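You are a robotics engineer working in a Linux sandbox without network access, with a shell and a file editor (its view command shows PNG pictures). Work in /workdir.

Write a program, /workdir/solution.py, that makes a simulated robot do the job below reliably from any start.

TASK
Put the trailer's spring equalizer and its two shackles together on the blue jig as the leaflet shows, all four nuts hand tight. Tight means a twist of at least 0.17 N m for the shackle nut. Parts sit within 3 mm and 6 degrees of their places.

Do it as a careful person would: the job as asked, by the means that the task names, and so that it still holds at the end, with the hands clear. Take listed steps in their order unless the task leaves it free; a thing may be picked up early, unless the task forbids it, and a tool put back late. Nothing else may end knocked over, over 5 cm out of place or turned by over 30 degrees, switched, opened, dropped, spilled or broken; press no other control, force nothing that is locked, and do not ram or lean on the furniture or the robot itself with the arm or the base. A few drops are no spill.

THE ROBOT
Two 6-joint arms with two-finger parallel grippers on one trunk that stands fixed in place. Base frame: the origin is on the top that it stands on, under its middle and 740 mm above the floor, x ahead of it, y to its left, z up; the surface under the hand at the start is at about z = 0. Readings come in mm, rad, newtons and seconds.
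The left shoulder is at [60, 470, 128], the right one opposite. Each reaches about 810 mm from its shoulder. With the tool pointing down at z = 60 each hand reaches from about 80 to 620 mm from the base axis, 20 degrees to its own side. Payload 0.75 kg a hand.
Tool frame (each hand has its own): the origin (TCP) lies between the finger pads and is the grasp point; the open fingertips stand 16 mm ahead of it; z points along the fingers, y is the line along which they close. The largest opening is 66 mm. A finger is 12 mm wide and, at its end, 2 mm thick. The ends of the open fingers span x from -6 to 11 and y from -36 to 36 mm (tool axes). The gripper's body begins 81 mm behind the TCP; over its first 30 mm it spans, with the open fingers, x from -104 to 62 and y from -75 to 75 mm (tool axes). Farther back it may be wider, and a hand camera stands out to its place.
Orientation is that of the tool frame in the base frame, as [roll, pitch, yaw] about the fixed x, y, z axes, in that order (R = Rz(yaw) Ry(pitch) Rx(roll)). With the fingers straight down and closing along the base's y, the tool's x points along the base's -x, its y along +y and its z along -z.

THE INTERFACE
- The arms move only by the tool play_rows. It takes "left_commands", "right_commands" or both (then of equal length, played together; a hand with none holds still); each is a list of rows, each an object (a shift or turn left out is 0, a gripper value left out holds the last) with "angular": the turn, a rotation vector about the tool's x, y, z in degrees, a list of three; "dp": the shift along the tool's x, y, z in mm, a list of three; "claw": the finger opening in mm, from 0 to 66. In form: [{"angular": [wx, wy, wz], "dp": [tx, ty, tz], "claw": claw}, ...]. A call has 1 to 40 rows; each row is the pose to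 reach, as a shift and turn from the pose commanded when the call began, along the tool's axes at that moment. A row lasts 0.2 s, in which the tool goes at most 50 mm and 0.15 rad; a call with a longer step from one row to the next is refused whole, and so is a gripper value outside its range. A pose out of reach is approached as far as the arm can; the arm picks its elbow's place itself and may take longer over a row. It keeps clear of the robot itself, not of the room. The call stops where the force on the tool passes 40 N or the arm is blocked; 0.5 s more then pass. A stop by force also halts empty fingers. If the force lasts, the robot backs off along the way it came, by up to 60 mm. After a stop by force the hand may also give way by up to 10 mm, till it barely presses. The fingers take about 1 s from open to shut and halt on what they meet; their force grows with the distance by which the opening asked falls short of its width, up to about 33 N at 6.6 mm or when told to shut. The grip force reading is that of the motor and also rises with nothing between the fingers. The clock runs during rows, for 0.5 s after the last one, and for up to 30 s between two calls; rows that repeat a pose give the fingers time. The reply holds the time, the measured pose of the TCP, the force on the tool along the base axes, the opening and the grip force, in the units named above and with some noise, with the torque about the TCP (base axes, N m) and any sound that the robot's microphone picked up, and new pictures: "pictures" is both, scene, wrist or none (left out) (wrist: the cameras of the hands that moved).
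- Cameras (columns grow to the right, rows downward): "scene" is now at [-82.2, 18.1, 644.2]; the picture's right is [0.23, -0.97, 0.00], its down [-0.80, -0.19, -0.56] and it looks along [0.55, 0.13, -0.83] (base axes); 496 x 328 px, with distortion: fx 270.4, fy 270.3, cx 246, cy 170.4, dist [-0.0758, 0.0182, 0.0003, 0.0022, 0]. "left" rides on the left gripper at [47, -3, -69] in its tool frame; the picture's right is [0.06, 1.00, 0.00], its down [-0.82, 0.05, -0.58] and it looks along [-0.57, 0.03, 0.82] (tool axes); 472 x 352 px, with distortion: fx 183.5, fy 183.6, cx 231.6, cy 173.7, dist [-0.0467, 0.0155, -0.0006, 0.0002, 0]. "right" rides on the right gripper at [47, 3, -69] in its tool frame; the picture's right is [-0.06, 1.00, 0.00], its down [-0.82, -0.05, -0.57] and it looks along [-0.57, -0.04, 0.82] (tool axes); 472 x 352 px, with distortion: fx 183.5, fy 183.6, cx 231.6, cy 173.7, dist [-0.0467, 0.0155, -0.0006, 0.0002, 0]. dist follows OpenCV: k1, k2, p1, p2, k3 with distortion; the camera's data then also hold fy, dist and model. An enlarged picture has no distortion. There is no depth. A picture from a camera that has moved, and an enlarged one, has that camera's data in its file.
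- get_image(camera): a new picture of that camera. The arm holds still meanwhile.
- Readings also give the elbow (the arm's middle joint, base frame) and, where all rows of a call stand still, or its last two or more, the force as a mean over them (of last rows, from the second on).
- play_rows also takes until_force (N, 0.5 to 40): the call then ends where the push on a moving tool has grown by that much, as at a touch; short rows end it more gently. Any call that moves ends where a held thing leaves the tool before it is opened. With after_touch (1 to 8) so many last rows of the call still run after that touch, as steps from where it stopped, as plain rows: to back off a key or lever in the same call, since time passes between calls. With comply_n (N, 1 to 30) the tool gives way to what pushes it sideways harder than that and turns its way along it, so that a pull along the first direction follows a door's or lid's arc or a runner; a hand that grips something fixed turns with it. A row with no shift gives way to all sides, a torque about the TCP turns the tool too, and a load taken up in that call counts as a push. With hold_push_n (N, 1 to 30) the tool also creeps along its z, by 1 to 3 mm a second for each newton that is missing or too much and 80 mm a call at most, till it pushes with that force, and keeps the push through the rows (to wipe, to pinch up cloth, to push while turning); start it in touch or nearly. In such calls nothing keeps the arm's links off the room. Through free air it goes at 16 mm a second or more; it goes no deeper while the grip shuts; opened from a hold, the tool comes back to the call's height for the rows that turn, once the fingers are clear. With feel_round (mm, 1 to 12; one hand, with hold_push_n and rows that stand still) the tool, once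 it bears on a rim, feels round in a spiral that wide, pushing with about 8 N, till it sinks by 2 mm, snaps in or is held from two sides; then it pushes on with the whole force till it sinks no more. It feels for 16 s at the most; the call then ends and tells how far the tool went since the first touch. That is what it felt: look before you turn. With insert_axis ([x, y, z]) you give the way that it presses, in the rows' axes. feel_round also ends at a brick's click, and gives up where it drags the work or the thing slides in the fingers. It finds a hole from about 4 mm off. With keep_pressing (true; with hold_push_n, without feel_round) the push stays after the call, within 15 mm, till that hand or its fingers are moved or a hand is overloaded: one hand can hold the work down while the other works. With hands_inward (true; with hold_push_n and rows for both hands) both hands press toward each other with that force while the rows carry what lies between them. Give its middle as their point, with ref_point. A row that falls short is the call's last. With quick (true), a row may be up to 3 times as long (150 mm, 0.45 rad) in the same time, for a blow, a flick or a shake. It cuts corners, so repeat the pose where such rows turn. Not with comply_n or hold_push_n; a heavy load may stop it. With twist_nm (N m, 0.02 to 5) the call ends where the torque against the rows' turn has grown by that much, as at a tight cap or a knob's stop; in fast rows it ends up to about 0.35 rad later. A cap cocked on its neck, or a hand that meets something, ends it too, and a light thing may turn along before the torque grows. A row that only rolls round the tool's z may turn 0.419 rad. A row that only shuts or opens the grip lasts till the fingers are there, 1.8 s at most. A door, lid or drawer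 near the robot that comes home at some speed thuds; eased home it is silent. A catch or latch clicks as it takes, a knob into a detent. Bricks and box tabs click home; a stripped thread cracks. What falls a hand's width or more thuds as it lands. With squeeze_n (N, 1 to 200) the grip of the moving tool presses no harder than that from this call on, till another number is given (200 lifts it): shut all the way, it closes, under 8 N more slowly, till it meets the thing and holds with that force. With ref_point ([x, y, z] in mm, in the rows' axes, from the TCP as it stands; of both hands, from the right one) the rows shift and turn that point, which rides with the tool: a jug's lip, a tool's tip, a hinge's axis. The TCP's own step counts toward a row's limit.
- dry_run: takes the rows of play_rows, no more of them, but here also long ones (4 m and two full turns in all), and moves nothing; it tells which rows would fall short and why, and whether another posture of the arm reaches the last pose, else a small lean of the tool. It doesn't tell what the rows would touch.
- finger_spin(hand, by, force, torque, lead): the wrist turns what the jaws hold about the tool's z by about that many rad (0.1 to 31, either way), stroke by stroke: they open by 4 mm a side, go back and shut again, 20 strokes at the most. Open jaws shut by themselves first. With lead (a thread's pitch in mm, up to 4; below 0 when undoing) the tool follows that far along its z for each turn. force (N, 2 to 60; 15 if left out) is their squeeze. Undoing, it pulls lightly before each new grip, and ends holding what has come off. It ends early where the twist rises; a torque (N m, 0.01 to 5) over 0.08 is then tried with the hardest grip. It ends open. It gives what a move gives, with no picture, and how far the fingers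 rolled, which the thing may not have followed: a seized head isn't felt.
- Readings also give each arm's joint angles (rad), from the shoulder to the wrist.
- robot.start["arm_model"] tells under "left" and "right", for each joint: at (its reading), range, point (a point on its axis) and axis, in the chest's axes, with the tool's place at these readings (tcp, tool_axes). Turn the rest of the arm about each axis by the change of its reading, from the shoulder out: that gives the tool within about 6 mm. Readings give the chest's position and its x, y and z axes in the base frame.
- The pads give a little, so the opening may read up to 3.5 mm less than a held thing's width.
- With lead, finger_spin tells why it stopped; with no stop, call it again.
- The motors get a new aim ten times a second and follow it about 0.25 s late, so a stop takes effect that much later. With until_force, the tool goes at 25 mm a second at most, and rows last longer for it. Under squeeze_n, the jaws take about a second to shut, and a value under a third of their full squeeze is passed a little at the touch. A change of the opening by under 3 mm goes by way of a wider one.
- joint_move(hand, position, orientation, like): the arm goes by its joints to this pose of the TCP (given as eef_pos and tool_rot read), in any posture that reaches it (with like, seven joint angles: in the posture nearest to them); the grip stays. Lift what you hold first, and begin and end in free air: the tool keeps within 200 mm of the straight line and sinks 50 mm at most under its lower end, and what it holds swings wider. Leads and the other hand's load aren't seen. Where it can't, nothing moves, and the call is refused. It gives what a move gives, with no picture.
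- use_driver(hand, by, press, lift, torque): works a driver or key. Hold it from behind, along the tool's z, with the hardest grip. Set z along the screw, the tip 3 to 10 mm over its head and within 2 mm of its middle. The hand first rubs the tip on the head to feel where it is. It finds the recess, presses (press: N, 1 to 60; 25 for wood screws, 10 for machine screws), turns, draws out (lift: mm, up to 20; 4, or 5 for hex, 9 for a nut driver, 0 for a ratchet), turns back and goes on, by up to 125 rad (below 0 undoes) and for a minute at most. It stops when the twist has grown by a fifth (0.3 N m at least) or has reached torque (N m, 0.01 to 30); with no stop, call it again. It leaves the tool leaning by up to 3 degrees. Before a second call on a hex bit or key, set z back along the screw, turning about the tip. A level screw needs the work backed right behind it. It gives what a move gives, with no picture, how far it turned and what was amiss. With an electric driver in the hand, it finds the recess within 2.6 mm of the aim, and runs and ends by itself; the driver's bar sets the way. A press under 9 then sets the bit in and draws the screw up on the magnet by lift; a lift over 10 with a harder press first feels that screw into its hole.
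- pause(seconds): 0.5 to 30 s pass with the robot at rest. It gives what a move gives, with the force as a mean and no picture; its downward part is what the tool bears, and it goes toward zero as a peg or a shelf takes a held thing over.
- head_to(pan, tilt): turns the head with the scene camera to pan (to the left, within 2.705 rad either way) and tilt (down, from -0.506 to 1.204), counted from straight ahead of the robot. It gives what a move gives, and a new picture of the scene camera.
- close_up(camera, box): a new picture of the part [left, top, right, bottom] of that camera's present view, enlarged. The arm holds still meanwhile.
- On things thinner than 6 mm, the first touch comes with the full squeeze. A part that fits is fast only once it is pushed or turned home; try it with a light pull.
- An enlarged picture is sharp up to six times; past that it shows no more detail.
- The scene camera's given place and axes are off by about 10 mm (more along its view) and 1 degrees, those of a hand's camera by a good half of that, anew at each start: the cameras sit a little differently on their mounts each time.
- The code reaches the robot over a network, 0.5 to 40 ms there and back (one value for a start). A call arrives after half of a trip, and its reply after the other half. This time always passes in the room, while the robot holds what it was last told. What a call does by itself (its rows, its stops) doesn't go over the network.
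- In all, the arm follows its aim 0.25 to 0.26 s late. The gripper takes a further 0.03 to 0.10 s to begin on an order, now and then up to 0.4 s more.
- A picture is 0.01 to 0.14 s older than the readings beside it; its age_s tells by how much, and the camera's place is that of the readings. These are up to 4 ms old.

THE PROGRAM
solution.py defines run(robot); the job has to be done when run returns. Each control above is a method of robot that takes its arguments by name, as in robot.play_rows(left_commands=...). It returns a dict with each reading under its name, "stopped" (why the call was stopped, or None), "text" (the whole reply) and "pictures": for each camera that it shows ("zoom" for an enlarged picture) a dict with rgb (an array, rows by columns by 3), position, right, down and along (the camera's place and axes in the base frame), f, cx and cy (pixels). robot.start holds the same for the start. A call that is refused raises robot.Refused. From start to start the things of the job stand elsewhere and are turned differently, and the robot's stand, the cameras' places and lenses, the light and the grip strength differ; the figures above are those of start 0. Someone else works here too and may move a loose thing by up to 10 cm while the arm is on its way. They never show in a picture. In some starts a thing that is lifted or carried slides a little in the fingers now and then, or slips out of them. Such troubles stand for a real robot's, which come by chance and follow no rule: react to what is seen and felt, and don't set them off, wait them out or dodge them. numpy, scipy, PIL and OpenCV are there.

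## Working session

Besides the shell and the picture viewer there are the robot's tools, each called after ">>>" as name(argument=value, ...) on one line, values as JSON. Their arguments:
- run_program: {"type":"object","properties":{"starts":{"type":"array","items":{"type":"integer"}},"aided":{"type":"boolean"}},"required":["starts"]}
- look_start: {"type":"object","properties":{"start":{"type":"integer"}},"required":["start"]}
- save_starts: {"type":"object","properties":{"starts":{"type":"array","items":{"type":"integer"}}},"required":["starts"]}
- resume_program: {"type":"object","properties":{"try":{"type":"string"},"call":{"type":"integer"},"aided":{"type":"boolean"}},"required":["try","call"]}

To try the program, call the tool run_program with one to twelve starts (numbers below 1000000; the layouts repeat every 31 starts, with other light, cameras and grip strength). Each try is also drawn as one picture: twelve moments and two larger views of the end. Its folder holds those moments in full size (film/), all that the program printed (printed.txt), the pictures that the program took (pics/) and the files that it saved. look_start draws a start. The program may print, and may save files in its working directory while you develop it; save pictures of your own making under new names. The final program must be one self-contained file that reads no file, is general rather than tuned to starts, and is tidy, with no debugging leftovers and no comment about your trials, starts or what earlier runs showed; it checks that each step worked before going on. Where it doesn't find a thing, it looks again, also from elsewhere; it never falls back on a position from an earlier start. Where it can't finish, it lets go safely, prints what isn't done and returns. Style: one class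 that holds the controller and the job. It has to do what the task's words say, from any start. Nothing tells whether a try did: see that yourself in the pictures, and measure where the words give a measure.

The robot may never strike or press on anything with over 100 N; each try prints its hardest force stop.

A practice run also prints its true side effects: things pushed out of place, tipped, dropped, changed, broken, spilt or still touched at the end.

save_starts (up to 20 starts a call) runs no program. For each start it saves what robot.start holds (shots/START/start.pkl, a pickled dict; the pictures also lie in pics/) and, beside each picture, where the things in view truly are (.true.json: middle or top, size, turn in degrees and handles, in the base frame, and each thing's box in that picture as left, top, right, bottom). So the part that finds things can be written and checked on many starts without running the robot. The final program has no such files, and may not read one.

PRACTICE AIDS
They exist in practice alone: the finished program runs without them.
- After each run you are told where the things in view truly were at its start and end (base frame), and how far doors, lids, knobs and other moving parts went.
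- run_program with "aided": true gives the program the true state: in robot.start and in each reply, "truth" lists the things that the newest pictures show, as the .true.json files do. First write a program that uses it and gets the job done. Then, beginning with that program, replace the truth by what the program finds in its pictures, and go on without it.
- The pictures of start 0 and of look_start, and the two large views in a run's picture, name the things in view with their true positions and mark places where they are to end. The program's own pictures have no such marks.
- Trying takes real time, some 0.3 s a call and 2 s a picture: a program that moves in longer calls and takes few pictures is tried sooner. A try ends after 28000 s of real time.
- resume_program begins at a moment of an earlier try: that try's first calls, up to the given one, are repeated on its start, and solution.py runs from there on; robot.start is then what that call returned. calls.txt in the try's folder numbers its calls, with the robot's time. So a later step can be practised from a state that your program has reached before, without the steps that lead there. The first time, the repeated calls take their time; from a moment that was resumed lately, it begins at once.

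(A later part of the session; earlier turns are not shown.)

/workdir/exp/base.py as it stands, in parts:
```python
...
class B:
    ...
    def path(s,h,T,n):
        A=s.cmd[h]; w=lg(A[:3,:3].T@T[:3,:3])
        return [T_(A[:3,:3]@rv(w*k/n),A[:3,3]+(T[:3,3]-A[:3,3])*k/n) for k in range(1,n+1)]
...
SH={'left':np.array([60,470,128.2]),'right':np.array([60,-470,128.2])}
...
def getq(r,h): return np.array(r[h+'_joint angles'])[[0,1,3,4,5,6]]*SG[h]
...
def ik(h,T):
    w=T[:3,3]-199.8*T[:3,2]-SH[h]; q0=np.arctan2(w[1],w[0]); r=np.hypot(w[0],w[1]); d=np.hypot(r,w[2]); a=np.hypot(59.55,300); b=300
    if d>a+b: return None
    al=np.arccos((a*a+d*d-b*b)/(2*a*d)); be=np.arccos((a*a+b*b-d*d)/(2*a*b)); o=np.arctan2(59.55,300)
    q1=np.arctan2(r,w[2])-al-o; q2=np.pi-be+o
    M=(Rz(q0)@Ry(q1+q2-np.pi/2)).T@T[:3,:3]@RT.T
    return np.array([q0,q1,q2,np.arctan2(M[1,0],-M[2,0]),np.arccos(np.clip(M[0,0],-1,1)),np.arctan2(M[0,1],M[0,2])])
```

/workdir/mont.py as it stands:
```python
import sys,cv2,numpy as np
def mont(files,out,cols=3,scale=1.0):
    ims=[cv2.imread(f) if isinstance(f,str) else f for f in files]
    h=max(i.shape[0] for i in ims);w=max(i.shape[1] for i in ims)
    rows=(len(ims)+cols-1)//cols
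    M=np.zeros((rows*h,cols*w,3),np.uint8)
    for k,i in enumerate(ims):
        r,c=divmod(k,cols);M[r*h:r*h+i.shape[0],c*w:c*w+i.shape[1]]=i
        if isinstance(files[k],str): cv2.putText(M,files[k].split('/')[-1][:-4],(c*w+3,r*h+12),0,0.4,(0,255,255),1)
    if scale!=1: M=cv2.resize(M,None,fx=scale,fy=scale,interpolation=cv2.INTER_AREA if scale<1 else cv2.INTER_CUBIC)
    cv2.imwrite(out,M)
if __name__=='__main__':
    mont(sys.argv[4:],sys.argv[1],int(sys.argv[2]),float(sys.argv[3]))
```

View /workdir/pics/a.png

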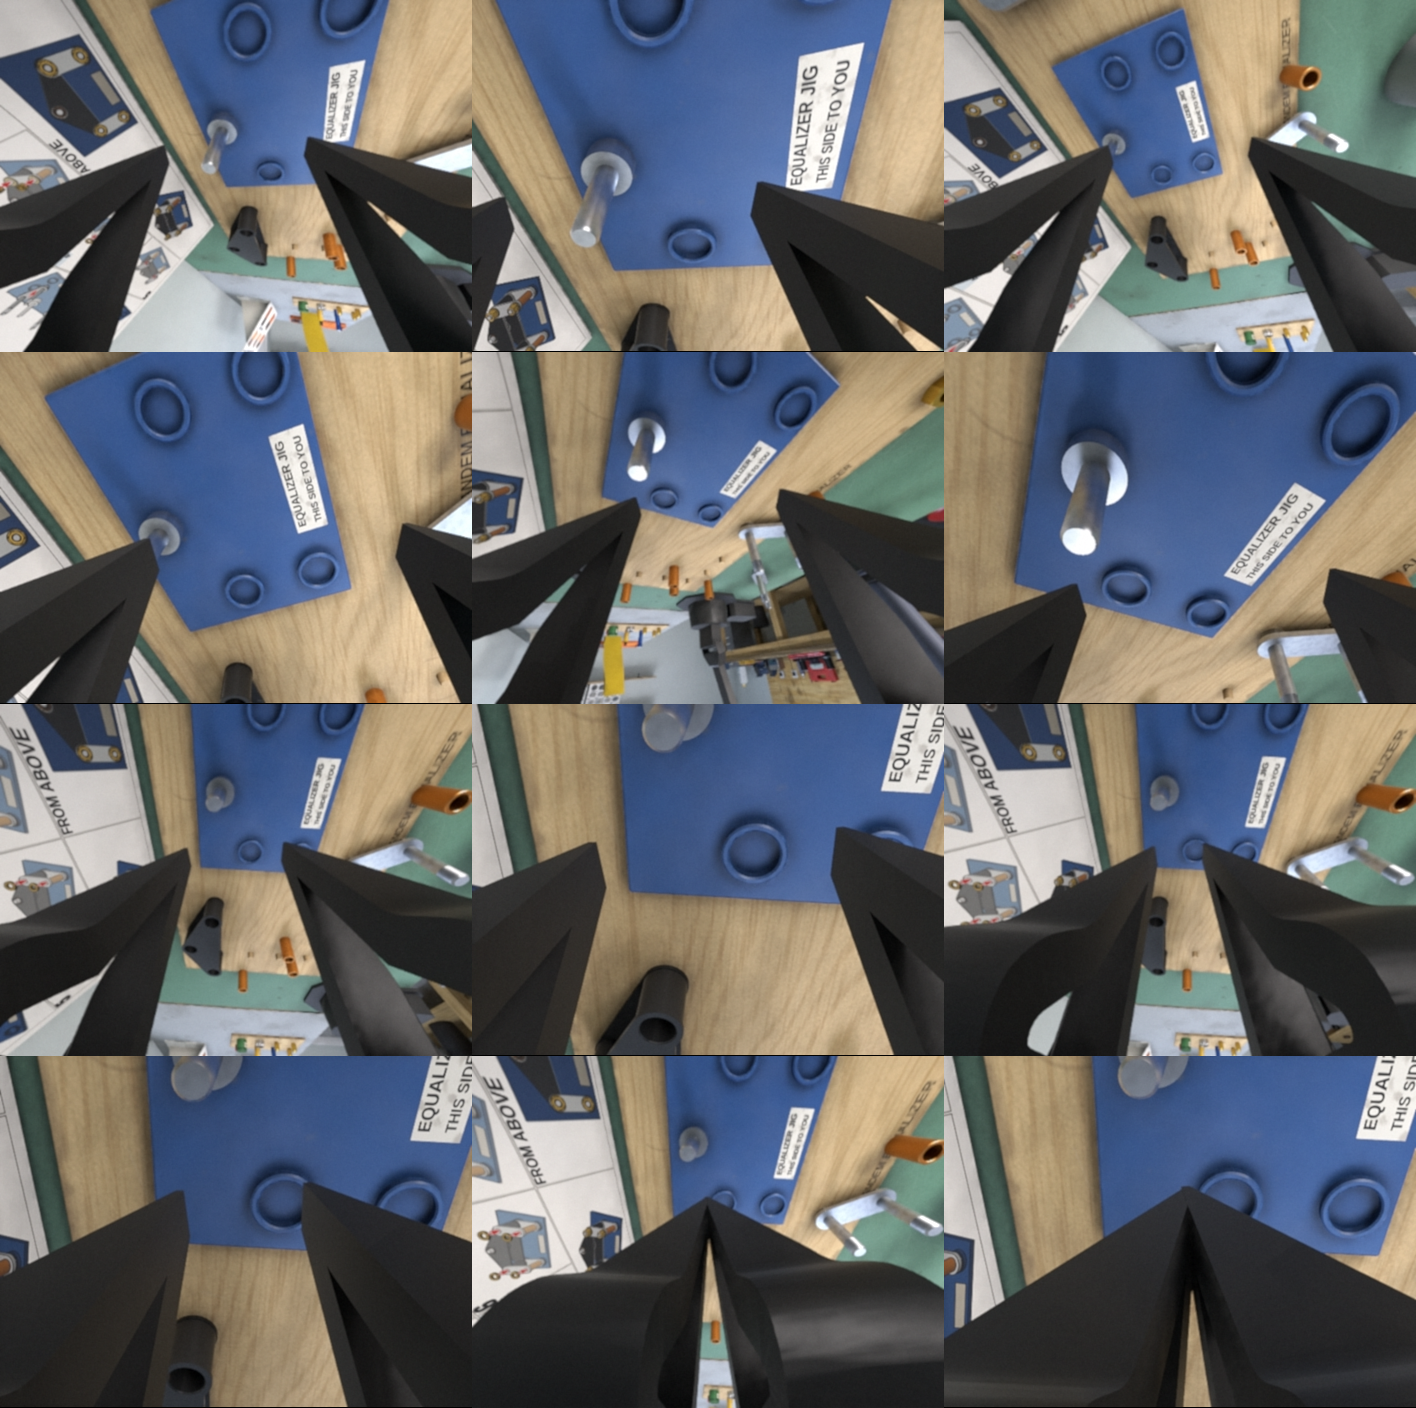

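```bash
cd /workdir && python3 - <<'EOF'
import sys; sys.path.insert(0,'/workdir/exp')
from base import *
np.set_printoptions(precision=3,suppress=True,linewidth=170)
for s in (2,5,11):
  L=pickle.load(open(f'runs/005_start{s}/log.pkl','rb'))
  std=set(L[1]['r'].keys())
  for i,l in enumerate(L):
    if l['tag']=='move':
        r=l['r']
        ex=[x for x in r['text'].split('\n') if x.split(':')[0] not in std]
        if ex: print(s,i,ex,set(r.keys())-std,[ (ik(h,l['cmd'][h]),getq(r,h)) for h in SH])
L=pickle.load(open(f'runs/005_start2/log.pkl','rb'))
print([ (l['tag'],l['r']['text']) for l in L[3:7] if l['tag']!='move'])
print([ (l['tag'],round(l['wall']-a['wall'],2),round(l['last']['time']-a['last']['time'],1)) for a,l in zip(L[3:16],L[4:])])
print([ (l['tag'],round(l['wall']-a['wall'],2),round(l['last']['time']-a['last']['time'],1)) for a,l in zip(L[-6:],L[-5:])])
h='right'
for l in [l for l in L if l['tag']=='move'][1:19]: print(ik(h,l['cmd'][h]),getq(l['r'],h))
np.set_printoptions(precision=1)
h='left'
for l in [l for l in L if l['tag']=='move'][28:55]: print((getq(l['r'],h)-ik(h,l['cmd'][h]))*1000,l['r'][h+'_ft_force'])
EOF
```

```text
2 4 ['left_mean force: [0.57, -0.85, -4.28]', 'right_mean force: [-7.76, -11.09, -2.07]'] {'right_mean force', 'left_mean force'} [(array([ 0.   , -0.282,  1.696,  0.   ,  1.728,  0.   ]), array([ 0.021, -0.278,  1.709, -0.019,  1.723,  0.014])), (array([ 0.937,  0.343,  1.431, -0.094,  1.137, -0.444]), array([ 0.935,  0.346,  1.433, -0.105,  1.154, -0.436]))]
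2 7 ['left_mean force: [1.33, -0.76, -3.93]', 'right_mean force: [-9.2, -15.39, -6.51]'] {'right_mean force', 'left_mean force'} [(array([ 0.   , -0.282,  1.696,  0.   ,  1.728,  0.   ]), array([ 0.023, -0.278,  1.709, -0.019,  1.723,  0.014])), (array([ 1.016,  0.463,  1.025, -0.003,  1.721, -0.314]), array([ 1.014,  0.461,  1.037, -0.017,  1.716, -0.314]))]
2 10 ['left_mean force: [1.53, -0.61, -3.01]', 'right_mean force: [-14.72, -14.14, -6.01]'] {'right_mean force', 'left_mean force'} [(array([ 0.   , -0.282,  1.696,  0.   ,  1.728,  0.   ]), array([ 0.023, -0.278,  1.707, -0.019,  1.723,  0.016])), (array([ 0.782,  0.575,  1.03 ,  0.296,  1.567, -1.369]), array([ 0.787,  0.574,  1.031,  0.281,  1.569, -1.361]))]
2 13 ['left_mean force: [2.35, -0.47, -1.76]', 'right_mean force: [-7.98, -15.82, -4.96]'] {'right_mean force', 'left_mean force'} [(array([ 0.   , -0.282,  1.696,  0.   ,  1.728,  0.   ]), array([ 0.023, -0.279,  1.707, -0.019,  1.723,  0.016])), (array([ 1.098,  0.535,  1.094, -0.198,  1.578,  0.765]), array([ 1.098,  0.532,  1.107, -0.206,  1.573,  0.761]))]
2 16 ['left_mean force: [2.3, -0.63, -1.42]', 'right_mean force: [-13.2, -14.51, -7.63]'] {'right_mean force', 'left_mean force'} [(array([ 0.   , -0.282,  1.696,  0.   ,  1.728,  0.   ]), array([ 0.023, -0.279,  1.707, -0.019,  1.724,  0.016])), (array([ 0.853,  0.497,  0.974,  0.227,  1.671, -0.492]), array([ 0.859,  0.497,  0.977,  0.213,  1.672, -0.483]))]
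2 19 ['left_mean force: [2.16, -0.41, -0.89]', 'right_mean force: [11.2, 16.06, 4.25]'] {'right_mean force', 'left_mean force'} [(array([ 0.   , -0.282,  1.696,  0.   ,  1.728,  0.   ]), array([ 0.023, -0.279,  1.705, -0.019,  1.724,  0.016])), (array([ 1.002,  0.374,  1.221, -0.064,  1.378, -0.575]), array([ 1.004,  0.41 ,  1.211, -0.073,  1.388, -0.569]))]
2 22 ['left_mean force: [2.36, -0.53, -0.78]', 'right_mean force: [-12.19, -15.44, -6.23]'] {'right_mean force', 'left_mean force'} [(array([ 0.   , -0.282,  1.696,  0.   ,  1.728,  0.   ]), array([ 0.023, -0.281,  1.705, -0.019,  1.724,  0.016])), (array([0.943, 0.632, 0.878, 0.177, 1.772, 0.036]), array([0.948, 0.635, 0.881, 0.162, 1.77 , 0.031]))]
2 25 ['left_mean force: [2.08, -0.34, -0.72]', 'right_mean force: [14.01, 19.53, 6.46]'] {'right_mean force', 'left_mean force'} [(array([ 0.   , -0.282,  1.696,  0.   ,  1.728,  0.   ]), array([ 0.023, -0.281,  1.705, -0.019,  1.724,  0.016])), (array([ 0.971,  0.506,  0.968, -0.   ,  1.53 , -0.316]), array([ 0.974,  0.548,  0.951, -0.01 ,  1.543, -0.312]))]
2 28 ['left_mean force: [2.29, -0.18, -0.33]', 'right_mean force: [3.48, 4.16, 5.82]'] {'right_mean force', 'left_mean force'} [(array([ 0.   , -0.282,  1.696,  0.   ,  1.728,  0.   ]), array([ 0.023, -0.281,  1.705, -0.019,  1.724,  0.016])), (array([1.042, 0.629, 0.901, 0.135, 1.519, 1.391]), array([1.042, 0.635, 0.892, 0.12 , 1.525, 1.393]))]
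2 31 ['left_mean force: [2.06, -0.5, -0.32]', 'right_mean force: [11.66, 21.7, 5.88]'] {'right_mean force', 'left_mean force'} [(array([ 0.   , -0.282,  1.696,  0.   ,  1.728,  0.   ]), array([ 0.023, -0.281,  1.705, -0.019,  1.724,  0.016])), (array([ 1.092,  0.526,  0.965, -0.148,  1.48 ,  0.632]), array([ 1.094,  0.567,  0.958, -0.161,  1.487,  0.641]))]
2 34 ['left_mean force: [1.78, -0.09, -0.21]', 'right_mean force: [9.09, 17.75, 3.34]'] {'right_mean force', 'left_mean force'} [(array([ 0.   , -0.282,  1.696,  0.   ,  1.728,  0.   ]), array([ 0.023, -0.281,  1.705, -0.019,  1.724,  0.016])), (array([ 1.063,  0.463,  1.122, -0.228,  1.435,  0.414]), array([ 1.068,  0.497,  1.119, -0.236,  1.438,  0.415]))]
2 37 ['left_mean force: [1.68, -0.31, -0.07]', 'right_mean force: [-4.73, -6.78, -0.65]'] {'right_mean force', 'left_mean force'} [(array([ 0.   , -0.282,  1.696,  0.   ,  1.728,  0.   ]), array([ 0.023, -0.281,  1.705, -0.019,  1.724,  0.016])), (array([0.972, 0.583, 1.012, 0.107, 1.69 , 0.946]), array([0.976, 0.585, 1.007, 0.096, 1.689, 0.939]))]
2 40 ['left_mean force: [1.84, -0.24, -0.2]', 'right_mean force: [-14.26, -18.22, -7.52]'] {'right_mean force', 'left_mean force'} [(array([ 0.   , -0.282,  1.696,  0.   ,  1.728,  0.   ]), array([ 0.023, -0.283,  1.705, -0.019,  1.724,  0.016])), (array([0.932, 0.63 , 0.861, 0.024, 1.826, 0.139]), array([0.939, 0.634, 0.86 , 0.012, 1.827, 0.143]))]
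2 43 ['left_mean force: [2.02, -0.53, -0.43]', 'right_mean force: [-9.77, -12.08, -4.78]'] {'right_mean force', 'left_mean force'} [(array([ 0.   , -0.282,  1.696,  0.   ,  1.728,  0.   ]), array([ 0.023, -0.283,  1.705, -0.019,  1.724,  0.016])), (array([0.925, 0.744, 0.537, 0.102, 1.907, 0.245]), array([0.929, 0.759, 0.513, 0.093, 1.925, 0.241]))]
2 46 ['left_mean force: [1.83, -0.15, 0.01]', 'right_mean force: [14.94, 22.02, 6.38]'] {'right_mean force', 'left_mean force'} [(array([ 0.   , -0.282,  1.696,  0.   ,  1.728,  0.   ]), array([ 0.024, -0.283,  1.705, -0.019,  1.724,  0.016])), (array([ 0.949,  0.58 ,  0.866, -0.21 ,  1.531, -1.434]), array([ 0.953,  0.625,  0.848, -0.218,  1.545, -1.433]))]
2 49 ['right hand out of reach, approached as far as the arm can: row 11 (row 11: the arm is stretched; short by 5.0 mm and 0.122 rad)'] {'right hand out of reach, approached as far as the arm can'} [(array([ 0.   , -0.282,  1.696,  0.   ,  1.728,  0.   ]), array([ 0.024, -0.283,  1.705, -0.019,  1.724,  0.016])), (array([0.953, 0.62 , 0.802, 0.237, 1.663, 1.132]), array([ 0.97 ,  0.909,  0.239, -0.044,  2.047, -0.166]))]
2 52 ['right hand out of reach, approached as far as the arm can: row 2 (row 2: the arm is stretched; short by 6.0 mm and 0.122 rad)'] {'right hand out of reach, approached as far as the arm can'} [(array([ 0.   , -0.282,  1.696,  0.   ,  1.728,  0.   ]), array([ 0.024, -0.283,  1.705, -0.019,  1.724,  0.016])), (array([ 0.997,  0.728,  0.662, -0.19 ,  1.764, -1.   ]), array([ 0.976,  0.955,  0.237, -0.073,  2.049, -0.286]))]
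2 55 ['right hand out of reach, approached as far as the arm can: row 1 (row 1: the arm is stretched; short by 3.0 mm and 0.07 rad)'] {'right hand out of reach, approached as far as the arm can'} [(array([ 0.   , -0.282,  1.696,  0.   ,  1.728,  0.   ]), array([ 0.024, -0.283,  1.705, -0.019,  1.724,  0.016])), (array([1.041, 0.738, 0.746, 0.068, 1.615, 1.53 ]), array([ 0.976,  0.918,  0.309, -0.066,  2.007, -0.22 ]))]
2 58 ['right hand out of reach, approached as far as the arm can: row 1 (row 1: the arm is stretched; short by 5.0 mm and 0.087 rad)'] {'right hand out of reach, approached as far as the arm can'} [(array([ 0.   , -0.282,  1.696,  0.   ,  1.728,  0.   ]), array([ 0.024, -0.283,  1.705, -0.019,  1.724,  0.016])), (array([ 0.892,  0.506,  1.152,  0.138,  1.596, -0.93 ]), array([ 0.976,  0.911,  0.251, -0.065,  2.039, -0.25 ]))]
2 61 ['right hand out of reach, approached as far as the arm can: row 2 (row 2: the arm is stretched; short by 9.0 mm and 0.122 rad)'] {'right hand out of reach, approached as far as the arm can'} [(array([ 0.   , -0.282,  1.696,  0.   ,  1.728,  0.   ]), array([ 0.024, -0.283,  1.705, -0.021,  1.724,  0.016])), (array([0.974, 0.495, 1.064, 0.127, 1.421, 0.467]), array([ 0.976,  0.932,  0.23 , -0.065,  2.032, -0.141]))]
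2 64 ['right hand out of reach, approached as far as the arm can: row 6 (row 6: the arm is stretched; short by 5.0 mm and 0.122 rad)'] {'right hand out of reach, approached as far as the arm can'} [(array([ 0.   , -0.282,  1.696,  0.   ,  1.728,  0.   ]), array([ 0.024, -0.283,  1.705, -0.021,  1.726,  0.016])), (array([ 0.873,  0.45 ,  1.203,  0.154,  1.303, -1.37 ]), array([ 0.948,  0.93 ,  0.225, -0.063,  2.007, -0.777]))]
2 67 ['right hand out of reach, approached as far as the arm can: row 1 (row 1: the arm is stretched; short by 6.0 mm and 0.087 rad)'] {'right hand out of reach, approached as far as the arm can'} [(array([ 0.   , -0.282,  1.696,  0.   ,  1.728,  0.   ]), array([ 0.024, -0.283,  1.705, -0.021,  1.726,  0.016])), (array([ 0.911,  0.485,  1.102, -0.024,  1.471, -1.066]), array([ 0.948,  0.958,  0.25 , -0.068,  2.004, -0.773]))]
2 70 ['left_mean force: [1.25, -0.25, 0.11]', 'right_mean force: [7.36, 10.51, 0.07]'] {'right_mean force', 'left_mean force'} [(array([ 0.   , -0.282,  1.696,  0.   ,  1.728,  0.   ]), array([ 0.024, -0.284,  1.705, -0.021,  1.726,  0.016])), (array([ 0.911,  0.485,  1.102, -0.024,  1.471, -1.066]), array([ 0.948,  0.937,  0.276, -0.068,  1.986, -0.773]))]
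2 73 ['left_mean force: [1.43, 0.13, -0.14]', 'right_mean force: [-3.26, -4.34, -1.4]'] {'right_mean force', 'left_mean force'} [(array([ 0.   , -0.282,  1.696,  0.   ,  1.728,  0.   ]), array([ 0.024, -0.284,  1.705, -0.021,  1.726,  0.016])), (array([ 0.911,  0.485,  1.102, -0.024,  1.471, -1.066]), array([ 0.948,  0.92 ,  0.246, -0.066,  2.005, -0.771]))]
2 76 ['left_mean force: [1.26, 0.1, 0.15]', 'right_mean force: [-5.02, -5.88, -0.74]'] {'right_mean force', 'left_mean force'} [(array([ 0.   , -0.282,  1.696,  0.   ,  1.728,  0.   ]), array([ 0.024, -0.284,  1.705, -0.021,  1.726,  0.016])), (array([ 0.911,  0.485,  1.102, -0.024,  1.471, -1.066]), array([ 0.948,  0.923,  0.243, -0.066,  2.005, -0.77 ]))]
2 79 ['left_mean force: [1.0, -0.17, 0.11]', 'right_mean force: [-3.79, -5.11, -0.48]'] {'right_mean force', 'left_mean force'} [(array([ 0.   , -0.282,  1.696,  0.   ,  1.728,  0.   ]), array([ 0.024, -0.284,  1.705, -0.021,  1.726,  0.016])), (array([ 0.911,  0.485,  1.102, -0.024,  1.471, -1.066]), array([ 0.948,  0.929,  0.23 , -0.066,  2.012, -0.77 ]))]
2 83 ['left_mean force: [-7.15, 16.56, -5.98]', 'right_mean force: [5.49, 4.12, 5.01]'] {'right_mean force', 'left_mean force'} [(array([-1.142,  0.545,  0.962,  0.121,  1.443, -1.242]), array([-1.14 ,  0.524,  0.984,  0.117,  1.433, -1.241])), (array([ 0.   , -0.282,  1.696,  0.   ,  1.728,  0.   ]), array([ 0.468, -0.424,  1.62 , -0.052,  2.028,  0.733]))]
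2 86 ['left_mean force: [-9.88, 23.51, -8.28]', 'right_mean force: [3.37, 3.13, 0.61]'] {'right_mean force', 'left_mean force'} [(array([-1.151,  0.767,  0.605,  0.235,  1.552, -0.184]), array([-1.15 ,  0.752,  0.616,  0.234,  1.548, -0.188])), (array([ 0.   , -0.282,  1.696,  0.   ,  1.728,  0.   ]), array([ 0.468, -0.426,  1.621, -0.052,  2.028,  0.733]))]
2 89 ['left_mean force: [12.26, -25.98, 4.54]', 'right_mean force: [2.83, 2.49, 0.47]'] {'right_mean force', 'left_mean force'} [(array([-1.113,  0.747,  0.694,  0.007,  1.628, -1.597]), array([-1.115,  0.778,  0.688,  0.01 ,  1.634, -1.593])), (array([ 0.   , -0.282,  1.696,  0.   ,  1.728,  0.   ]), array([ 0.466, -0.426,  1.621, -0.052,  2.03 ,  0.733]))]
2 92 ['left_mean force: [13.91, -25.59, 5.65]', 'right_mean force: [2.86, 2.14, 0.52]'] {'right_mean force', 'left_mean force'} [(array([-1.057,  0.777,  0.589,  0.222,  1.766,  1.058]), array([-1.059,  0.801,  0.593,  0.216,  1.765,  1.056])), (array([ 0.   , -0.282,  1.696,  0.   ,  1.728,  0.   ]), array([ 0.466, -0.428,  1.621, -0.052,  2.03 ,  0.733]))]
2 95 ['left_mean force: [5.3, -8.84, 5.69]', 'right_mean force: [2.31, 1.77, 0.32]'] {'right_mean force', 'left_mean force'} [(array([-0.974,  0.84 ,  0.54 , -0.03 ,  1.675,  0.507]), array([-0.977,  0.831,  0.552, -0.028,  1.669,  0.513])), (array([ 0.   , -0.282,  1.696,  0.   ,  1.728,  0.   ]), array([ 0.466, -0.428,  1.621, -0.052,  2.03 ,  0.733]))]
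2 98 ['left_mean force: [9.82, -15.8, 0.71]', 'right_mean force: [2.33, 1.7, 0.86]'] {'right_mean force', 'left_mean force'} [(array([-1.053,  0.537,  1.11 ,  0.017,  1.239, -0.232]), array([-1.049,  0.562,  1.107,  0.014,  1.243, -0.227])), (array([ 0.   , -0.282,  1.696,  0.   ,  1.728,  0.   ]), array([ 0.466, -0.428,  1.621, -0.052,  2.03 ,  0.733]))]
2 101 ['left_mean force: [-9.6, 20.07, -5.88]', 'right_mean force: [2.21, 1.72, 0.78]'] {'right_mean force', 'left_mean force'} [(array([-1.114,  0.687,  0.817,  0.085,  1.613, -0.876]), array([-1.112,  0.675,  0.82 ,  0.082,  1.613, -0.867])), (array([ 0.   , -0.282,  1.696,  0.   ,  1.728,  0.   ]), array([ 0.466, -0.429,  1.621, -0.051,  2.032,  0.733]))]
2 104 ['left_mean force: [0.87, -2.66, -4.68]', 'right_mean force: [2.01, 1.18, 0.35]'] {'right_mean force', 'left_mean force'} [(array([-1.037,  0.632,  0.804, -0.027,  1.519, -0.612]), array([-1.04 ,  0.661,  0.806, -0.023,  1.527, -0.614])), (array([ 0.   , -0.282,  1.696,  0.   ,  1.728,  0.   ]), array([ 0.464, -0.429,  1.621, -0.051,  2.032,  0.733]))]
2 107 ['left_mean force: [-13.7, 21.15, -7.46]', 'right_mean force: [2.07, 1.5, 0.51]'] {'right_mean force', 'left_mean force'} [(array([-1.011,  0.822,  0.538,  0.001,  1.769, -0.996]), array([-1.014,  0.813,  0.534, -0.003,  1.773, -0.988])), (array([ 0.   , -0.282,  1.696,  0.   ,  1.728,  0.   ]), array([ 0.464, -0.429,  1.621, -0.051,  2.032,  0.733]))]
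2 110 ['left_mean force: [10.95, -21.81, 2.85]', 'right_mean force: [2.03, 1.37, 0.58]'] {'right_mean force', 'left_mean force'} [(array([-1.132,  0.648,  0.914,  0.249,  1.455, -0.376]), array([-1.133,  0.679,  0.902,  0.251,  1.466, -0.382])), (array([ 0.   , -0.282,  1.696,  0.   ,  1.728,  0.   ]), array([ 0.464, -0.429,  1.621, -0.051,  2.032,  0.733]))]
2 113 ['left_mean force: [11.12, -16.31, 0.55]', 'right_mean force: [1.81, 1.21, 0.81]'] {'right_mean force', 'left_mean force'} [(array([-0.942,  0.536,  1.077, -0.188,  1.452,  0.063]), array([-0.942,  0.56 ,  1.075, -0.188,  1.447,  0.061])), (array([ 0.   , -0.282,  1.696,  0.   ,  1.728,  0.   ]), array([ 0.464, -0.429,  1.621, -0.051,  2.032,  0.733]))]
2 116 ['left_mean force: [-6.39, 10.86, -5.16]', 'right_mean force: [2.21, 1.22, 0.22]'] {'right_mean force', 'left_mean force'} [(array([-0.984,  0.585,  0.877,  0.076,  1.512,  1.109]), array([-0.983,  0.585,  0.878,  0.075,  1.524,  1.101])), (array([ 0.   , -0.282,  1.696,  0.   ,  1.728,  0.   ]), array([ 0.464, -0.429,  1.621, -0.051,  2.032,  0.733]))]
2 119 ['left_mean force: [1.61, -2.26, 0.61]', 'right_mean force: [1.39, 1.15, 0.47]'] {'right_mean force', 'left_mean force'} [(array([-1.104,  0.58 ,  1.009,  0.14 ,  1.386, -0.174]), array([-1.101,  0.581,  1.007,  0.138,  1.389, -0.169])), (array([ 0.   , -0.282,  1.696,  0.   ,  1.728,  0.   ]), array([ 0.464, -0.431,  1.621, -0.051,  2.032,  0.733]))]
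2 122 ['left_mean force: [-11.53, 17.92, -6.08]', 'right_mean force: [1.78, 0.92, 0.28]'] {'right_mean force', 'left_mean force'} [(array([-1.007,  0.643,  0.88 ,  0.086,  1.586,  0.91 ]), array([-1.011,  0.63 ,  0.883,  0.084,  1.59 ,  0.904])), (array([ 0.   , -0.282,  1.696,  0.   ,  1.728,  0.   ]), array([ 0.464, -0.431,  1.621, -0.051,  2.032,  0.733]))]
2 125 ['left_mean force: [-0.65, 2.81, -5.12]', 'right_mean force: [1.35, 0.77, 0.39]'] {'right_mean force', 'left_mean force'} [(array([-1.168,  0.607,  0.802,  0.098,  1.592, -1.504]), array([-1.168,  0.621,  0.81 ,  0.096,  1.59 , -1.503])), (array([ 0.   , -0.282,  1.696,  0.   ,  1.728,  0.   ]), array([ 0.464, -0.431,  1.621, -0.051,  2.032,  0.733]))]
< truncated lines 42-128 >
....998, -0.738]))]
11 70 ['left_mean force: [2.31, 0.05, 0.3]', 'right_mean force: [5.31, 7.42, -1.74]'] {'right_mean force', 'left_mean force'} [(array([ 0.   , -0.282,  1.696,  0.   ,  1.728,  0.   ]), array([ 0.019, -0.278,  1.696, -0.016,  1.724,  0.016])), (array([ 0.911,  0.485,  1.102, -0.024,  1.471, -1.066]), array([ 0.955,  0.946,  0.244, -0.08 ,  1.993, -0.738]))]
11 73 ['left_mean force: [2.42, -0.11, 0.39]', 'right_mean force: [5.68, 8.33, -1.47]'] {'right_mean force', 'left_mean force'} [(array([ 0.   , -0.282,  1.696,  0.   ,  1.728,  0.   ]), array([ 0.019, -0.278,  1.696, -0.016,  1.724,  0.016])), (array([ 0.911,  0.485,  1.102, -0.024,  1.471, -1.066]), array([ 0.955,  0.944,  0.25 , -0.079,  1.991, -0.731]))]
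11 76 ['left_mean force: [2.12, -0.03, 0.07]', 'right_mean force: [1.68, 2.52, -3.92]'] {'right_mean force', 'left_mean force'} [(array([ 0.   , -0.282,  1.696,  0.   ,  1.728,  0.   ]), array([ 0.019, -0.278,  1.696, -0.016,  1.724,  0.016])), (array([ 0.911,  0.485,  1.102, -0.024,  1.471, -1.066]), array([ 0.955,  0.929,  0.279, -0.08 ,  1.974, -0.731]))]
11 79 ['left_mean force: [1.99, -0.07, 0.21]', 'right_mean force: [5.02, 7.53, -1.07]'] {'right_mean force', 'left_mean force'} [(array([ 0.   , -0.282,  1.696,  0.   ,  1.728,  0.   ]), array([ 0.019, -0.278,  1.696, -0.016,  1.724,  0.016])), (array([ 0.911,  0.485,  1.102, -0.024,  1.471, -1.066]), array([ 0.953,  0.925,  0.284, -0.079,  1.97 , -0.731]))]
11 83 ['left_mean force: [-7.22, 16.98, -6.52]', 'right_mean force: [5.2, 4.3, 5.14]'] {'right_mean force', 'left_mean force'} [(array([-1.142,  0.545,  0.962,  0.121,  1.443, -1.242]), array([-1.138,  0.536,  0.962,  0.115,  1.445, -1.236])), (array([ 0.   , -0.282,  1.696,  0.   ,  1.728,  0.   ]), array([ 0.52 , -0.475,  1.669, -0.049,  2.009,  0.826]))]
11 86 ['left_mean force: [-9.53, 22.48, -7.85]', 'right_mean force: [4.62, 3.59, 4.28]'] {'right_mean force', 'left_mean force'} [(array([-1.151,  0.767,  0.605,  0.235,  1.552, -0.184]), array([-1.15 ,  0.752,  0.618,  0.237,  1.55 , -0.187])), (array([ 0.   , -0.282,  1.696,  0.   ,  1.728,  0.   ]), array([ 0.52 , -0.476,  1.67 , -0.049,  2.011,  0.826]))]
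11 89 ['left_mean force: [12.83, -27.61, 4.97]', 'right_mean force: [4.09, 3.01, 3.16]'] {'right_mean force', 'left_mean force'} [(array([-1.113,  0.747,  0.694,  0.007,  1.628, -1.597]), array([-1.117,  0.789,  0.67 ,  0.014,  1.646, -1.592])), (array([ 0.   , -0.282,  1.696,  0.   ,  1.728,  0.   ]), array([ 0.52 , -0.476,  1.672, -0.047,  2.011,  0.826]))]
11 92 ['left_mean force: [14.62, -27.28, 6.1]', 'right_mean force: [3.55, 1.23, 1.27]'] {'right_mean force', 'left_mean force'} [(array([-1.057,  0.777,  0.589,  0.222,  1.766,  1.058]), array([-1.059,  0.813,  0.572,  0.222,  1.778,  1.056])), (array([ 0.   , -0.282,  1.696,  0.   ,  1.728,  0.   ]), array([ 0.52 , -0.478,  1.672, -0.047,  2.011,  0.826]))]
11 95 ['left_mean force: [6.53, -9.97, 4.86]', 'right_mean force: [3.3, 0.99, 1.2]'] {'right_mean force', 'left_mean force'} [(array([-0.974,  0.84 ,  0.54 , -0.03 ,  1.675,  0.507]), array([-0.976,  0.843,  0.532, -0.026,  1.682,  0.511])), (array([ 0.   , -0.282,  1.696,  0.   ,  1.728,  0.   ]), array([ 0.52 , -0.478,  1.672, -0.047,  2.011,  0.826]))]
11 98 ['left_mean force: [11.25, -18.83, 2.21]', 'right_mean force: [3.07, 1.24, 0.92]'] {'right_mean force', 'left_mean force'} [(array([-1.053,  0.537,  1.11 ,  0.017,  1.239, -0.232]), array([-1.051,  0.562,  1.11 ,  0.016,  1.241, -0.223])), (array([ 0.   , -0.282,  1.696,  0.   ,  1.728,  0.   ]), array([ 0.52 , -0.478,  1.672, -0.049,  2.011,  0.826]))]
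11 101 ['left_mean force: [-9.2, 20.18, -5.94]', 'right_mean force: [2.98, 0.75, 1.17]'] {'right_mean force', 'left_mean force'} [(array([-1.114,  0.687,  0.817,  0.085,  1.613, -0.876]), array([-1.112,  0.668,  0.836,  0.086,  1.604, -0.869])), (array([ 0.   , -0.282,  1.696,  0.   ,  1.728,  0.   ]), array([ 0.52 , -0.478,  1.672, -0.049,  2.011,  0.826]))]
11 104 ['left_mean force: [0.36, -1.87, -4.92]', 'right_mean force: [2.61, 1.29, 1.01]'] {'right_mean force', 'left_mean force'} [(array([-1.037,  0.632,  0.804, -0.027,  1.519, -0.612]), array([-1.044,  0.656,  0.82 , -0.021,  1.52 , -0.62 ])), (array([ 0.   , -0.282,  1.696,  0.   ,  1.728,  0.   ]), array([ 0.52 , -0.48 ,  1.672, -0.049,  2.011,  0.826]))]
11 107 ['left_mean force: [-12.84, 19.87, -6.96]', 'right_mean force: [2.88, 1.25, 1.15]'] {'right_mean force', 'left_mean force'} [(array([-1.011,  0.822,  0.538,  0.001,  1.769, -0.996]), array([-1.016,  0.819,  0.524,  0.002,  1.78 , -0.991])), (array([ 0.   , -0.282,  1.696,  0.   ,  1.728,  0.   ]), array([ 0.52 , -0.48 ,  1.672, -0.049,  2.011,  0.826]))]
11 110 ['left_mean force: [11.4, -23.7, 3.22]', 'right_mean force: [2.38, 1.01, 1.6]'] {'right_mean force', 'left_mean force'} [(array([-1.132,  0.648,  0.914,  0.249,  1.455, -0.376]), array([-1.131,  0.681,  0.902,  0.251,  1.464, -0.377])), (array([ 0.   , -0.282,  1.696,  0.   ,  1.728,  0.   ]), array([ 0.52 , -0.48 ,  1.672, -0.049,  2.011,  0.826]))]
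11 113 ['left_mean force: [11.87, -17.25, 1.08]', 'right_mean force: [2.32, 1.28, 1.01]'] {'right_mean force', 'left_mean force'} [(array([-0.942,  0.536,  1.077, -0.188,  1.452,  0.063]), array([-0.944,  0.564,  1.07 , -0.185,  1.45 ,  0.063])), (array([ 0.   , -0.282,  1.696,  0.   ,  1.728,  0.   ]), array([ 0.52 , -0.48 ,  1.672, -0.049,  2.011,  0.826]))]
11 116 ['left_mean force: [0.78, -0.52, 1.21]', 'right_mean force: [2.27, 0.74, 1.18]'] {'right_mean force', 'left_mean force'} [(array([-0.984,  0.585,  0.877,  0.076,  1.512,  1.109]), array([-0.981,  0.586,  0.878,  0.075,  1.517,  1.103])), (array([ 0.   , -0.282,  1.696,  0.   ,  1.728,  0.   ]), array([ 0.522, -0.48 ,  1.672, -0.049,  2.011,  0.826]))]
11 119 ['left_mean force: [5.45, -10.14, 3.61]', 'right_mean force: [1.87, 0.84, 0.45]'] {'right_mean force', 'left_mean force'} [(array([-1.104,  0.58 ,  1.009,  0.14 ,  1.386, -0.174]), array([-1.105,  0.586,  1.   ,  0.145,  1.398, -0.176])), (array([ 0.   , -0.282,  1.696,  0.   ,  1.728,  0.   ]), array([ 0.522, -0.482,  1.672, -0.049,  2.011,  0.826]))]
11 122 ['left_mean force: [-11.86, 18.17, -6.42]', 'right_mean force: [1.81, 0.91, 0.65]'] {'right_mean force', 'left_mean force'} [(array([-1.007,  0.643,  0.88 ,  0.086,  1.586,  0.91 ]), array([-1.011,  0.632,  0.887,  0.087,  1.585,  0.908])), (array([ 0.   , -0.282,  1.696,  0.   ,  1.728,  0.   ]), array([ 0.522, -0.482,  1.672, -0.049,  2.011,  0.826]))]
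11 125 ['left_mean force: [2.4, -4.3, -4.23]', 'right_mean force: [1.96, 0.9, 0.96]'] {'right_mean force', 'left_mean force'} [(array([-1.168,  0.607,  0.802,  0.098,  1.592, -1.504]), array([-1.168,  0.63 ,  0.817,  0.101,  1.587, -1.497])), (array([ 0.   , -0.282,  1.696,  0.   ,  1.728,  0.   ]), array([ 0.522, -0.482,  1.672, -0.049,  2.011,  0.826]))]
11 128 ['left_mean force: [-12.73, 21.05, -7.89]', 'right_mean force: [1.68, 0.71, 0.65]'] {'right_mean force', 'left_mean force'} [(array([-1.037,  0.719,  0.708,  0.005,  1.699,  0.454]), array([-1.04 ,  0.702,  0.717,  0.005,  1.695,  0.452])), (array([ 0.   , -0.282,  1.696,  0.   ,  1.728,  0.   ]), array([ 0.522, -0.482,  1.672, -0.049,  2.011,  0.826]))]
11 131 ['left_mean force: [-12.43, 22.36, -8.86]', 'right_mean force: [1.9, 0.94, 0.23]'] {'right_mean force', 'left_mean force'} [(array([-1.054,  0.769,  0.567,  0.07 ,  1.71 , -0.185]), array([-1.049,  0.773,  0.539,  0.066,  1.728, -0.176])), (array([ 0.   , -0.282,  1.696,  0.   ,  1.728,  0.   ]), array([ 0.522, -0.483,  1.672, -0.049,  2.011,  0.826]))]
11 134 ['left_mean force: [-14.52, 20.78, -7.76]', 'right_mean force: [1.3, 0.93, 0.5]'] {'right_mean force', 'left_mean force'} [(array([-0.984,  0.811,  0.516, -0.199,  1.758,  1.134]), array([-0.986,  0.805,  0.51 , -0.195,  1.763,  1.134])), (array([ 0.   , -0.282,  1.696,  0.   ,  1.728,  0.   ]), array([ 0.522, -0.483,  1.672, -0.049,  2.011,  0.826]))]
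11 137 ['left_mean force: [-9.46, 22.77, -8.43]', 'right_mean force: [1.17, 0.27, 0.55]'] {'right_mean force', 'left_mean force'} [(array([-1.15 ,  0.71 ,  0.678,  0.138,  1.715, -1.261]), array([-1.15 ,  0.696,  0.684,  0.141,  1.71 , -1.257])), (array([ 0.   , -0.282,  1.696,  0.   ,  1.728,  0.   ]), array([ 0.522, -0.483,  1.672, -0.049,  2.011,  0.826]))]
11 140 ['left_mean force: [-3.69, 4.25, -5.16]', 'right_mean force: [1.01, 0.31, 0.39]'] {'right_mean force', 'left_mean force'} [(array([-0.944,  0.565,  1.011, -0.077,  1.388,  0.722]), array([-0.946,  0.578,  1.011, -0.075,  1.391,  0.723])), (array([ 0.   , -0.282,  1.696,  0.   ,  1.728,  0.   ]), array([ 0.522, -0.483,  1.672, -0.049,  2.011,  0.826]))]
11 143 ['left_mean force: [-14.63, 18.23, -7.16]', 'right_mean force: [0.95, 0.36, 0.21]'] {'right_mean force', 'left_mean force'} [(array([-0.913,  0.682,  0.764, -0.118,  1.51 ,  1.448]), array([-0.916,  0.665,  0.78 , -0.117,  1.503,  1.445])), (array([ 0.   , -0.282,  1.696,  0.   ,  1.728,  0.   ]), array([ 0.522, -0.483,  1.672, -0.049,  2.011,  0.826]))]
11 146 ['left_mean force: [-9.9, 22.47, -7.48]', 'right_mean force: [0.79, 0.37, 0.35]'] {'right_mean force', 'left_mean force'} [(array([-1.135,  0.71 ,  0.735,  0.098,  1.726, -0.895]), array([-1.133,  0.7  ,  0.738,  0.103,  1.723, -0.89 ])), (array([ 0.   , -0.282,  1.696,  0.   ,  1.728,  0.   ]), array([ 0.522, -0.483,  1.672, -0.049,  2.011,  0.826]))]
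11 149 ['left_mean force: [-8.89, 20.92, -6.84]', 'right_mean force: [0.78, 0.45, 0.3]'] {'right_mean force', 'left_mean force'} [(array([-1.135,  0.71 ,  0.735,  0.098,  1.726, -0.895]), array([-1.134,  0.7  ,  0.737,  0.103,  1.723, -0.89 ])), (array([ 0.   , -0.282,  1.696,  0.   ,  1.728,  0.   ]), array([ 0.522, -0.485,  1.672, -0.049,  2.011,  0.826]))]
11 152 ['left_mean force: [-2.89, 7.16, -0.34]', 'right_mean force: [0.92, 0.41, 0.34]'] {'right_mean force', 'left_mean force'} [(array([-1.135,  0.71 ,  0.735,  0.098,  1.726, -0.895]), array([-1.134,  0.705,  0.73 ,  0.101,  1.731, -0.89 ])), (array([ 0.   , -0.282,  1.696,  0.   ,  1.728,  0.   ]), array([ 0.522, -0.485,  1.672, -0.049,  2.011,  0.826]))]
11 155 ['left_mean force: [2.52, -5.12, 4.89]', 'right_mean force: [0.92, 0.43, 0.29]'] {'right_mean force', 'left_mean force'} [(array([-1.135,  0.71 ,  0.735,  0.098,  1.726, -0.895]), array([-1.134,  0.705,  0.731,  0.101,  1.728, -0.89 ])), (array([ 0.   , -0.282,  1.696,  0.   ,  1.728,  0.   ]), array([ 0.522, -0.485,  1.672, -0.049,  2.011,  0.826]))]
11 158 ['left_mean force: [0.47, -0.62, 2.47]', 'right_mean force: [0.93, 0.2, 0.34]'] {'right_mean force', 'left_mean force'} [(array([-1.135,  0.71 ,  0.735,  0.098,  1.726, -0.895]), array([-1.134,  0.705,  0.731,  0.101,  1.728, -0.89 ])), (array([ 0.   , -0.282,  1.696,  0.   ,  1.728,  0.   ]), array([ 0.522, -0.485,  1.672, -0.049,  2.011,  0.826]))]
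11 162 ['left_mean force: [-9.42, 11.85, -4.73]', 'right_mean force: [-10.19, -14.79, -6.88]'] {'right_mean force', 'left_mean force'} [(array([-0.906,  0.4  ,  1.276,  0.   ,  1.466, -0.382]), array([-0.904,  0.38 ,  1.285, -0.002,  1.468, -0.38 ])), (array([0.85 , 0.292, 1.442, 0.   , 1.408, 0.326]), array([ 0.937,  0.454,  1.093, -0.023,  1.67 ,  0.745]))]
[('jig:scene', '5.05 times; it has an f, cx and cy of its own'), ('img:right', 'taken'), ('jig:right', '1.75 times; it has an f, cx and cy of its own')]
[('move', 2.95, 3.8), ('img:right', 1.65, 0.0), ('jig:right', 0.62, 0.0), ('move', 1.25, 1.6), ('img:right', 1.47, 0.0), ('jig:right', 0.74, 0.0), ('move', 2.4, 2.5), ('img:right', 2.02, 0.0), ('jig:right', 0.58, 0.0), ('move', 2.69, 4.0), ('img:right', 1.17, 0.0), ('jig:right', 0.57, 0.0), ('move', 1.57, 2.9)]
[('fr5', 0.68, 0.7), ('fr5', 0.58, 0.8), ('fr5', 0.77, 0.7), ('fr5', 0.79, 0.8), ('fr5', 0.62, 0.7)]
[ 0.937  0.343  1.431 -0.094  1.137 -0.444] [ 0.935  0.346  1.433 -0.105  1.154 -0.436]
[ 1.016  0.463  1.025 -0.003  1.721 -0.314] [ 1.014  0.461  1.037 -0.017  1.716 -0.314]
[ 0.782  0.575  1.03   0.296  1.567 -1.369] [ 0.787  0.574  1.031  0.281  1.569 -1.361]
[ 1.098  0.535  1.094 -0.198  1.578  0.765] [ 1.098  0.532  1.107 -0.206  1.573  0.761]
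[ 0.853  0.497  0.974  0.227  1.671 -0.492] [ 0.859  0.497  0.977  0.213  1.672 -0.483]
[ 1.002  0.374  1.221 -0.064  1.378 -0.575] [ 1.004  0.41   1.211 -0.073  1.388 -0.569]
[0.943 0.632 0.878 0.177 1.772 0.036] [0.948 0.635 0.881 0.162 1.77  0.031]
[ 0.971  0.506  0.968 -0.     1.53  -0.316] [ 0.974  0.548  0.951 -0.01   1.543 -0.312]
[1.042 0.629 0.901 0.135 1.519 1.391] [1.042 0.635 0.892 0.12  1.525 1.393]
[ 1.092  0.526  0.965 -0.148  1.48   0.632] [ 1.094  0.567  0.958 -0.161  1.487  0.641]
[ 1.063  0.463  1.122 -0.228  1.435  0.414] [ 1.068  0.497  1.119 -0.236  1.438  0.415]
[0.972 0.583 1.012 0.107 1.69  0.946] [0.976 0.585 1.007 0.096 1.689 0.939]
[0.932 0.63  0.861 0.024 1.826 0.139] [0.939 0.634 0.86  0.012 1.827 0.143]
[0.925 0.744 0.537 0.102 1.907 0.245] [0.929 0.759 0.513 0.093 1.925 0.241]
[ 0.949  0.58   0.866 -0.21   1.531 -1.434] [ 0.953  0.625  0.848 -0.218  1.545 -1.433]
[0.953 0.62  0.802 0.237 1.663 1.132] [ 0.97   0.909  0.239 -0.044  2.047 -0.166]
[ 0.997  0.728  0.662 -0.19   1.764 -1.   ] [ 0.976  0.955  0.237 -0.073  2.049 -0.286]
[1.041 0.738 0.746 0.068 1.615 1.53 ] [ 0.976  0.918  0.309 -0.066  2.007 -0.22 ]
[  1.7 -20.6  22.   -4.2 -10.    0.8] [-7.5, 19.0, -7.2]
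[  0.8 -15.3  10.7  -1.2  -4.2  -3.9] [-11.3, 25.1, -9.0]
[-2.3 30.9 -6.5  3.   6.   4.1] [12.8, -27.1, 5.1]
[-2.  23.8  4.4 -5.7 -1.1 -2. ] [11.5, -19.1, 3.2]
[-3.2 -8.8 12.5  2.4 -5.6  6.2] [6.0, -10.4, 6.3]
[ 3.8 25.5 -2.6 -2.6  3.7  4.6] [7.9, -12.9, -1.0]
[  2.2 -11.9   2.6  -2.5   0.    8.6] [-9.7, 21.2, -6.9]
[-3.2 28.7  1.7  4.4  7.7 -2.4] [0.0, -0.8, -5.9]
[-2.7 -9.1 -4.3 -4.2  3.7  7.5] [-15.0, 22.7, -8.2]
[ -0.7  31.2 -12.3   1.7  11.3  -5.9] [9.4, -20.8, 3.2]
[-0.1 24.2 -1.5  0.4 -5.2 -2. ] [10.3, -14.2, -0.9]
[ 1.   0.   1.  -0.7 11.6 -7.5] [-7.8, 12.9, -5.5]
[ 3.1  1.3 -2.1 -1.8  2.8  5. ] [-1.6, 4.7, -2.9]
[ -4.2 -13.2   2.5  -1.8   4.5  -5.6] [-12.3, 18.4, -5.9]
[-0.  13.8  8.1 -2.2 -2.4  0.6] [0.7, 0.7, -3.9]
[ -0.9 -13.5   8.7  -5.   -3.5   0.4] [-13.1, 21.4, -7.2]
[  1.7 -12.3   4.6   0.1  -0.8   1.6] [-10.5, 20.0, -8.4]
[ -2.4 -10.1  -0.9   1.7   3.   -1.4] [-14.3, 21.8, -8.7]
[  1.6 -18.8  14.6   1.5  -9.7   4. ] [-8.7, 23.5, -8.5]
[-0.4 11.2  5.1 -2.2 -3.8 -1.5] [8.7, -11.8, 3.7]
[ -1.7 -17.3  13.9  -1.4  -8.6  -6.3] [-13.5, 18.7, -8.3]
[  1.9 -14.5   5.4   1.2  -3.3   2.7] [-9.8, 22.4, -8.3]
[  0.9 -12.5   3.4   1.2  -2.3   2.7] [-7.9, 18.2, -5.9]
[  0.9 -12.5  10.4   1.2  -7.3   2.7] [4.1, -7.5, 5.4]
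[  0.9 -12.5  12.4   1.2  -7.3   2.7] [1.0, -1.0, 1.8]
[  0.9 -12.5  12.4   1.2  -7.3   2.7] [0.8, -0.9, 2.0]
[ 19.    6.1  21.  -19.  -10.7  16. ] [-1.4, 0.3, -7.2]
```

```bash
cd /workdir
python3 - <<'EOF'
import sys; sys.path.insert(0,'/workdir/exp')
from base import *
from mont import mont
L=pickle.load(open('runs/005_start5/log.pkl','rb'))
p=L[3]['r']['pictures']['zoom']
ims=[p['rgb'][...,::-1]]+[list(l['r']['pictures'].values())[0]['rgb'][...,::-1] for l in L if l['tag'] in('jig:right',)][1:4]
mont(ims,'pics/a.png',2,1.5)
print({k:v for k,v in p.items() if k!='rgb'})
EOF
```

```text
{'position': array([-8.210e+01, -1.000e-01,  6.421e+02]), 'right': array([-7.e-04, -1.e+00,  0.e+00]), 'down': array([-8.411e-01,  6.000e-04, -5.408e-01]), 'along': array([ 5.408e-01, -4.000e-04, -8.411e-01]), 'f': 1267.1, 'cx': 197.2, 'cy': 209.8, 'age_s': 0.044}
```

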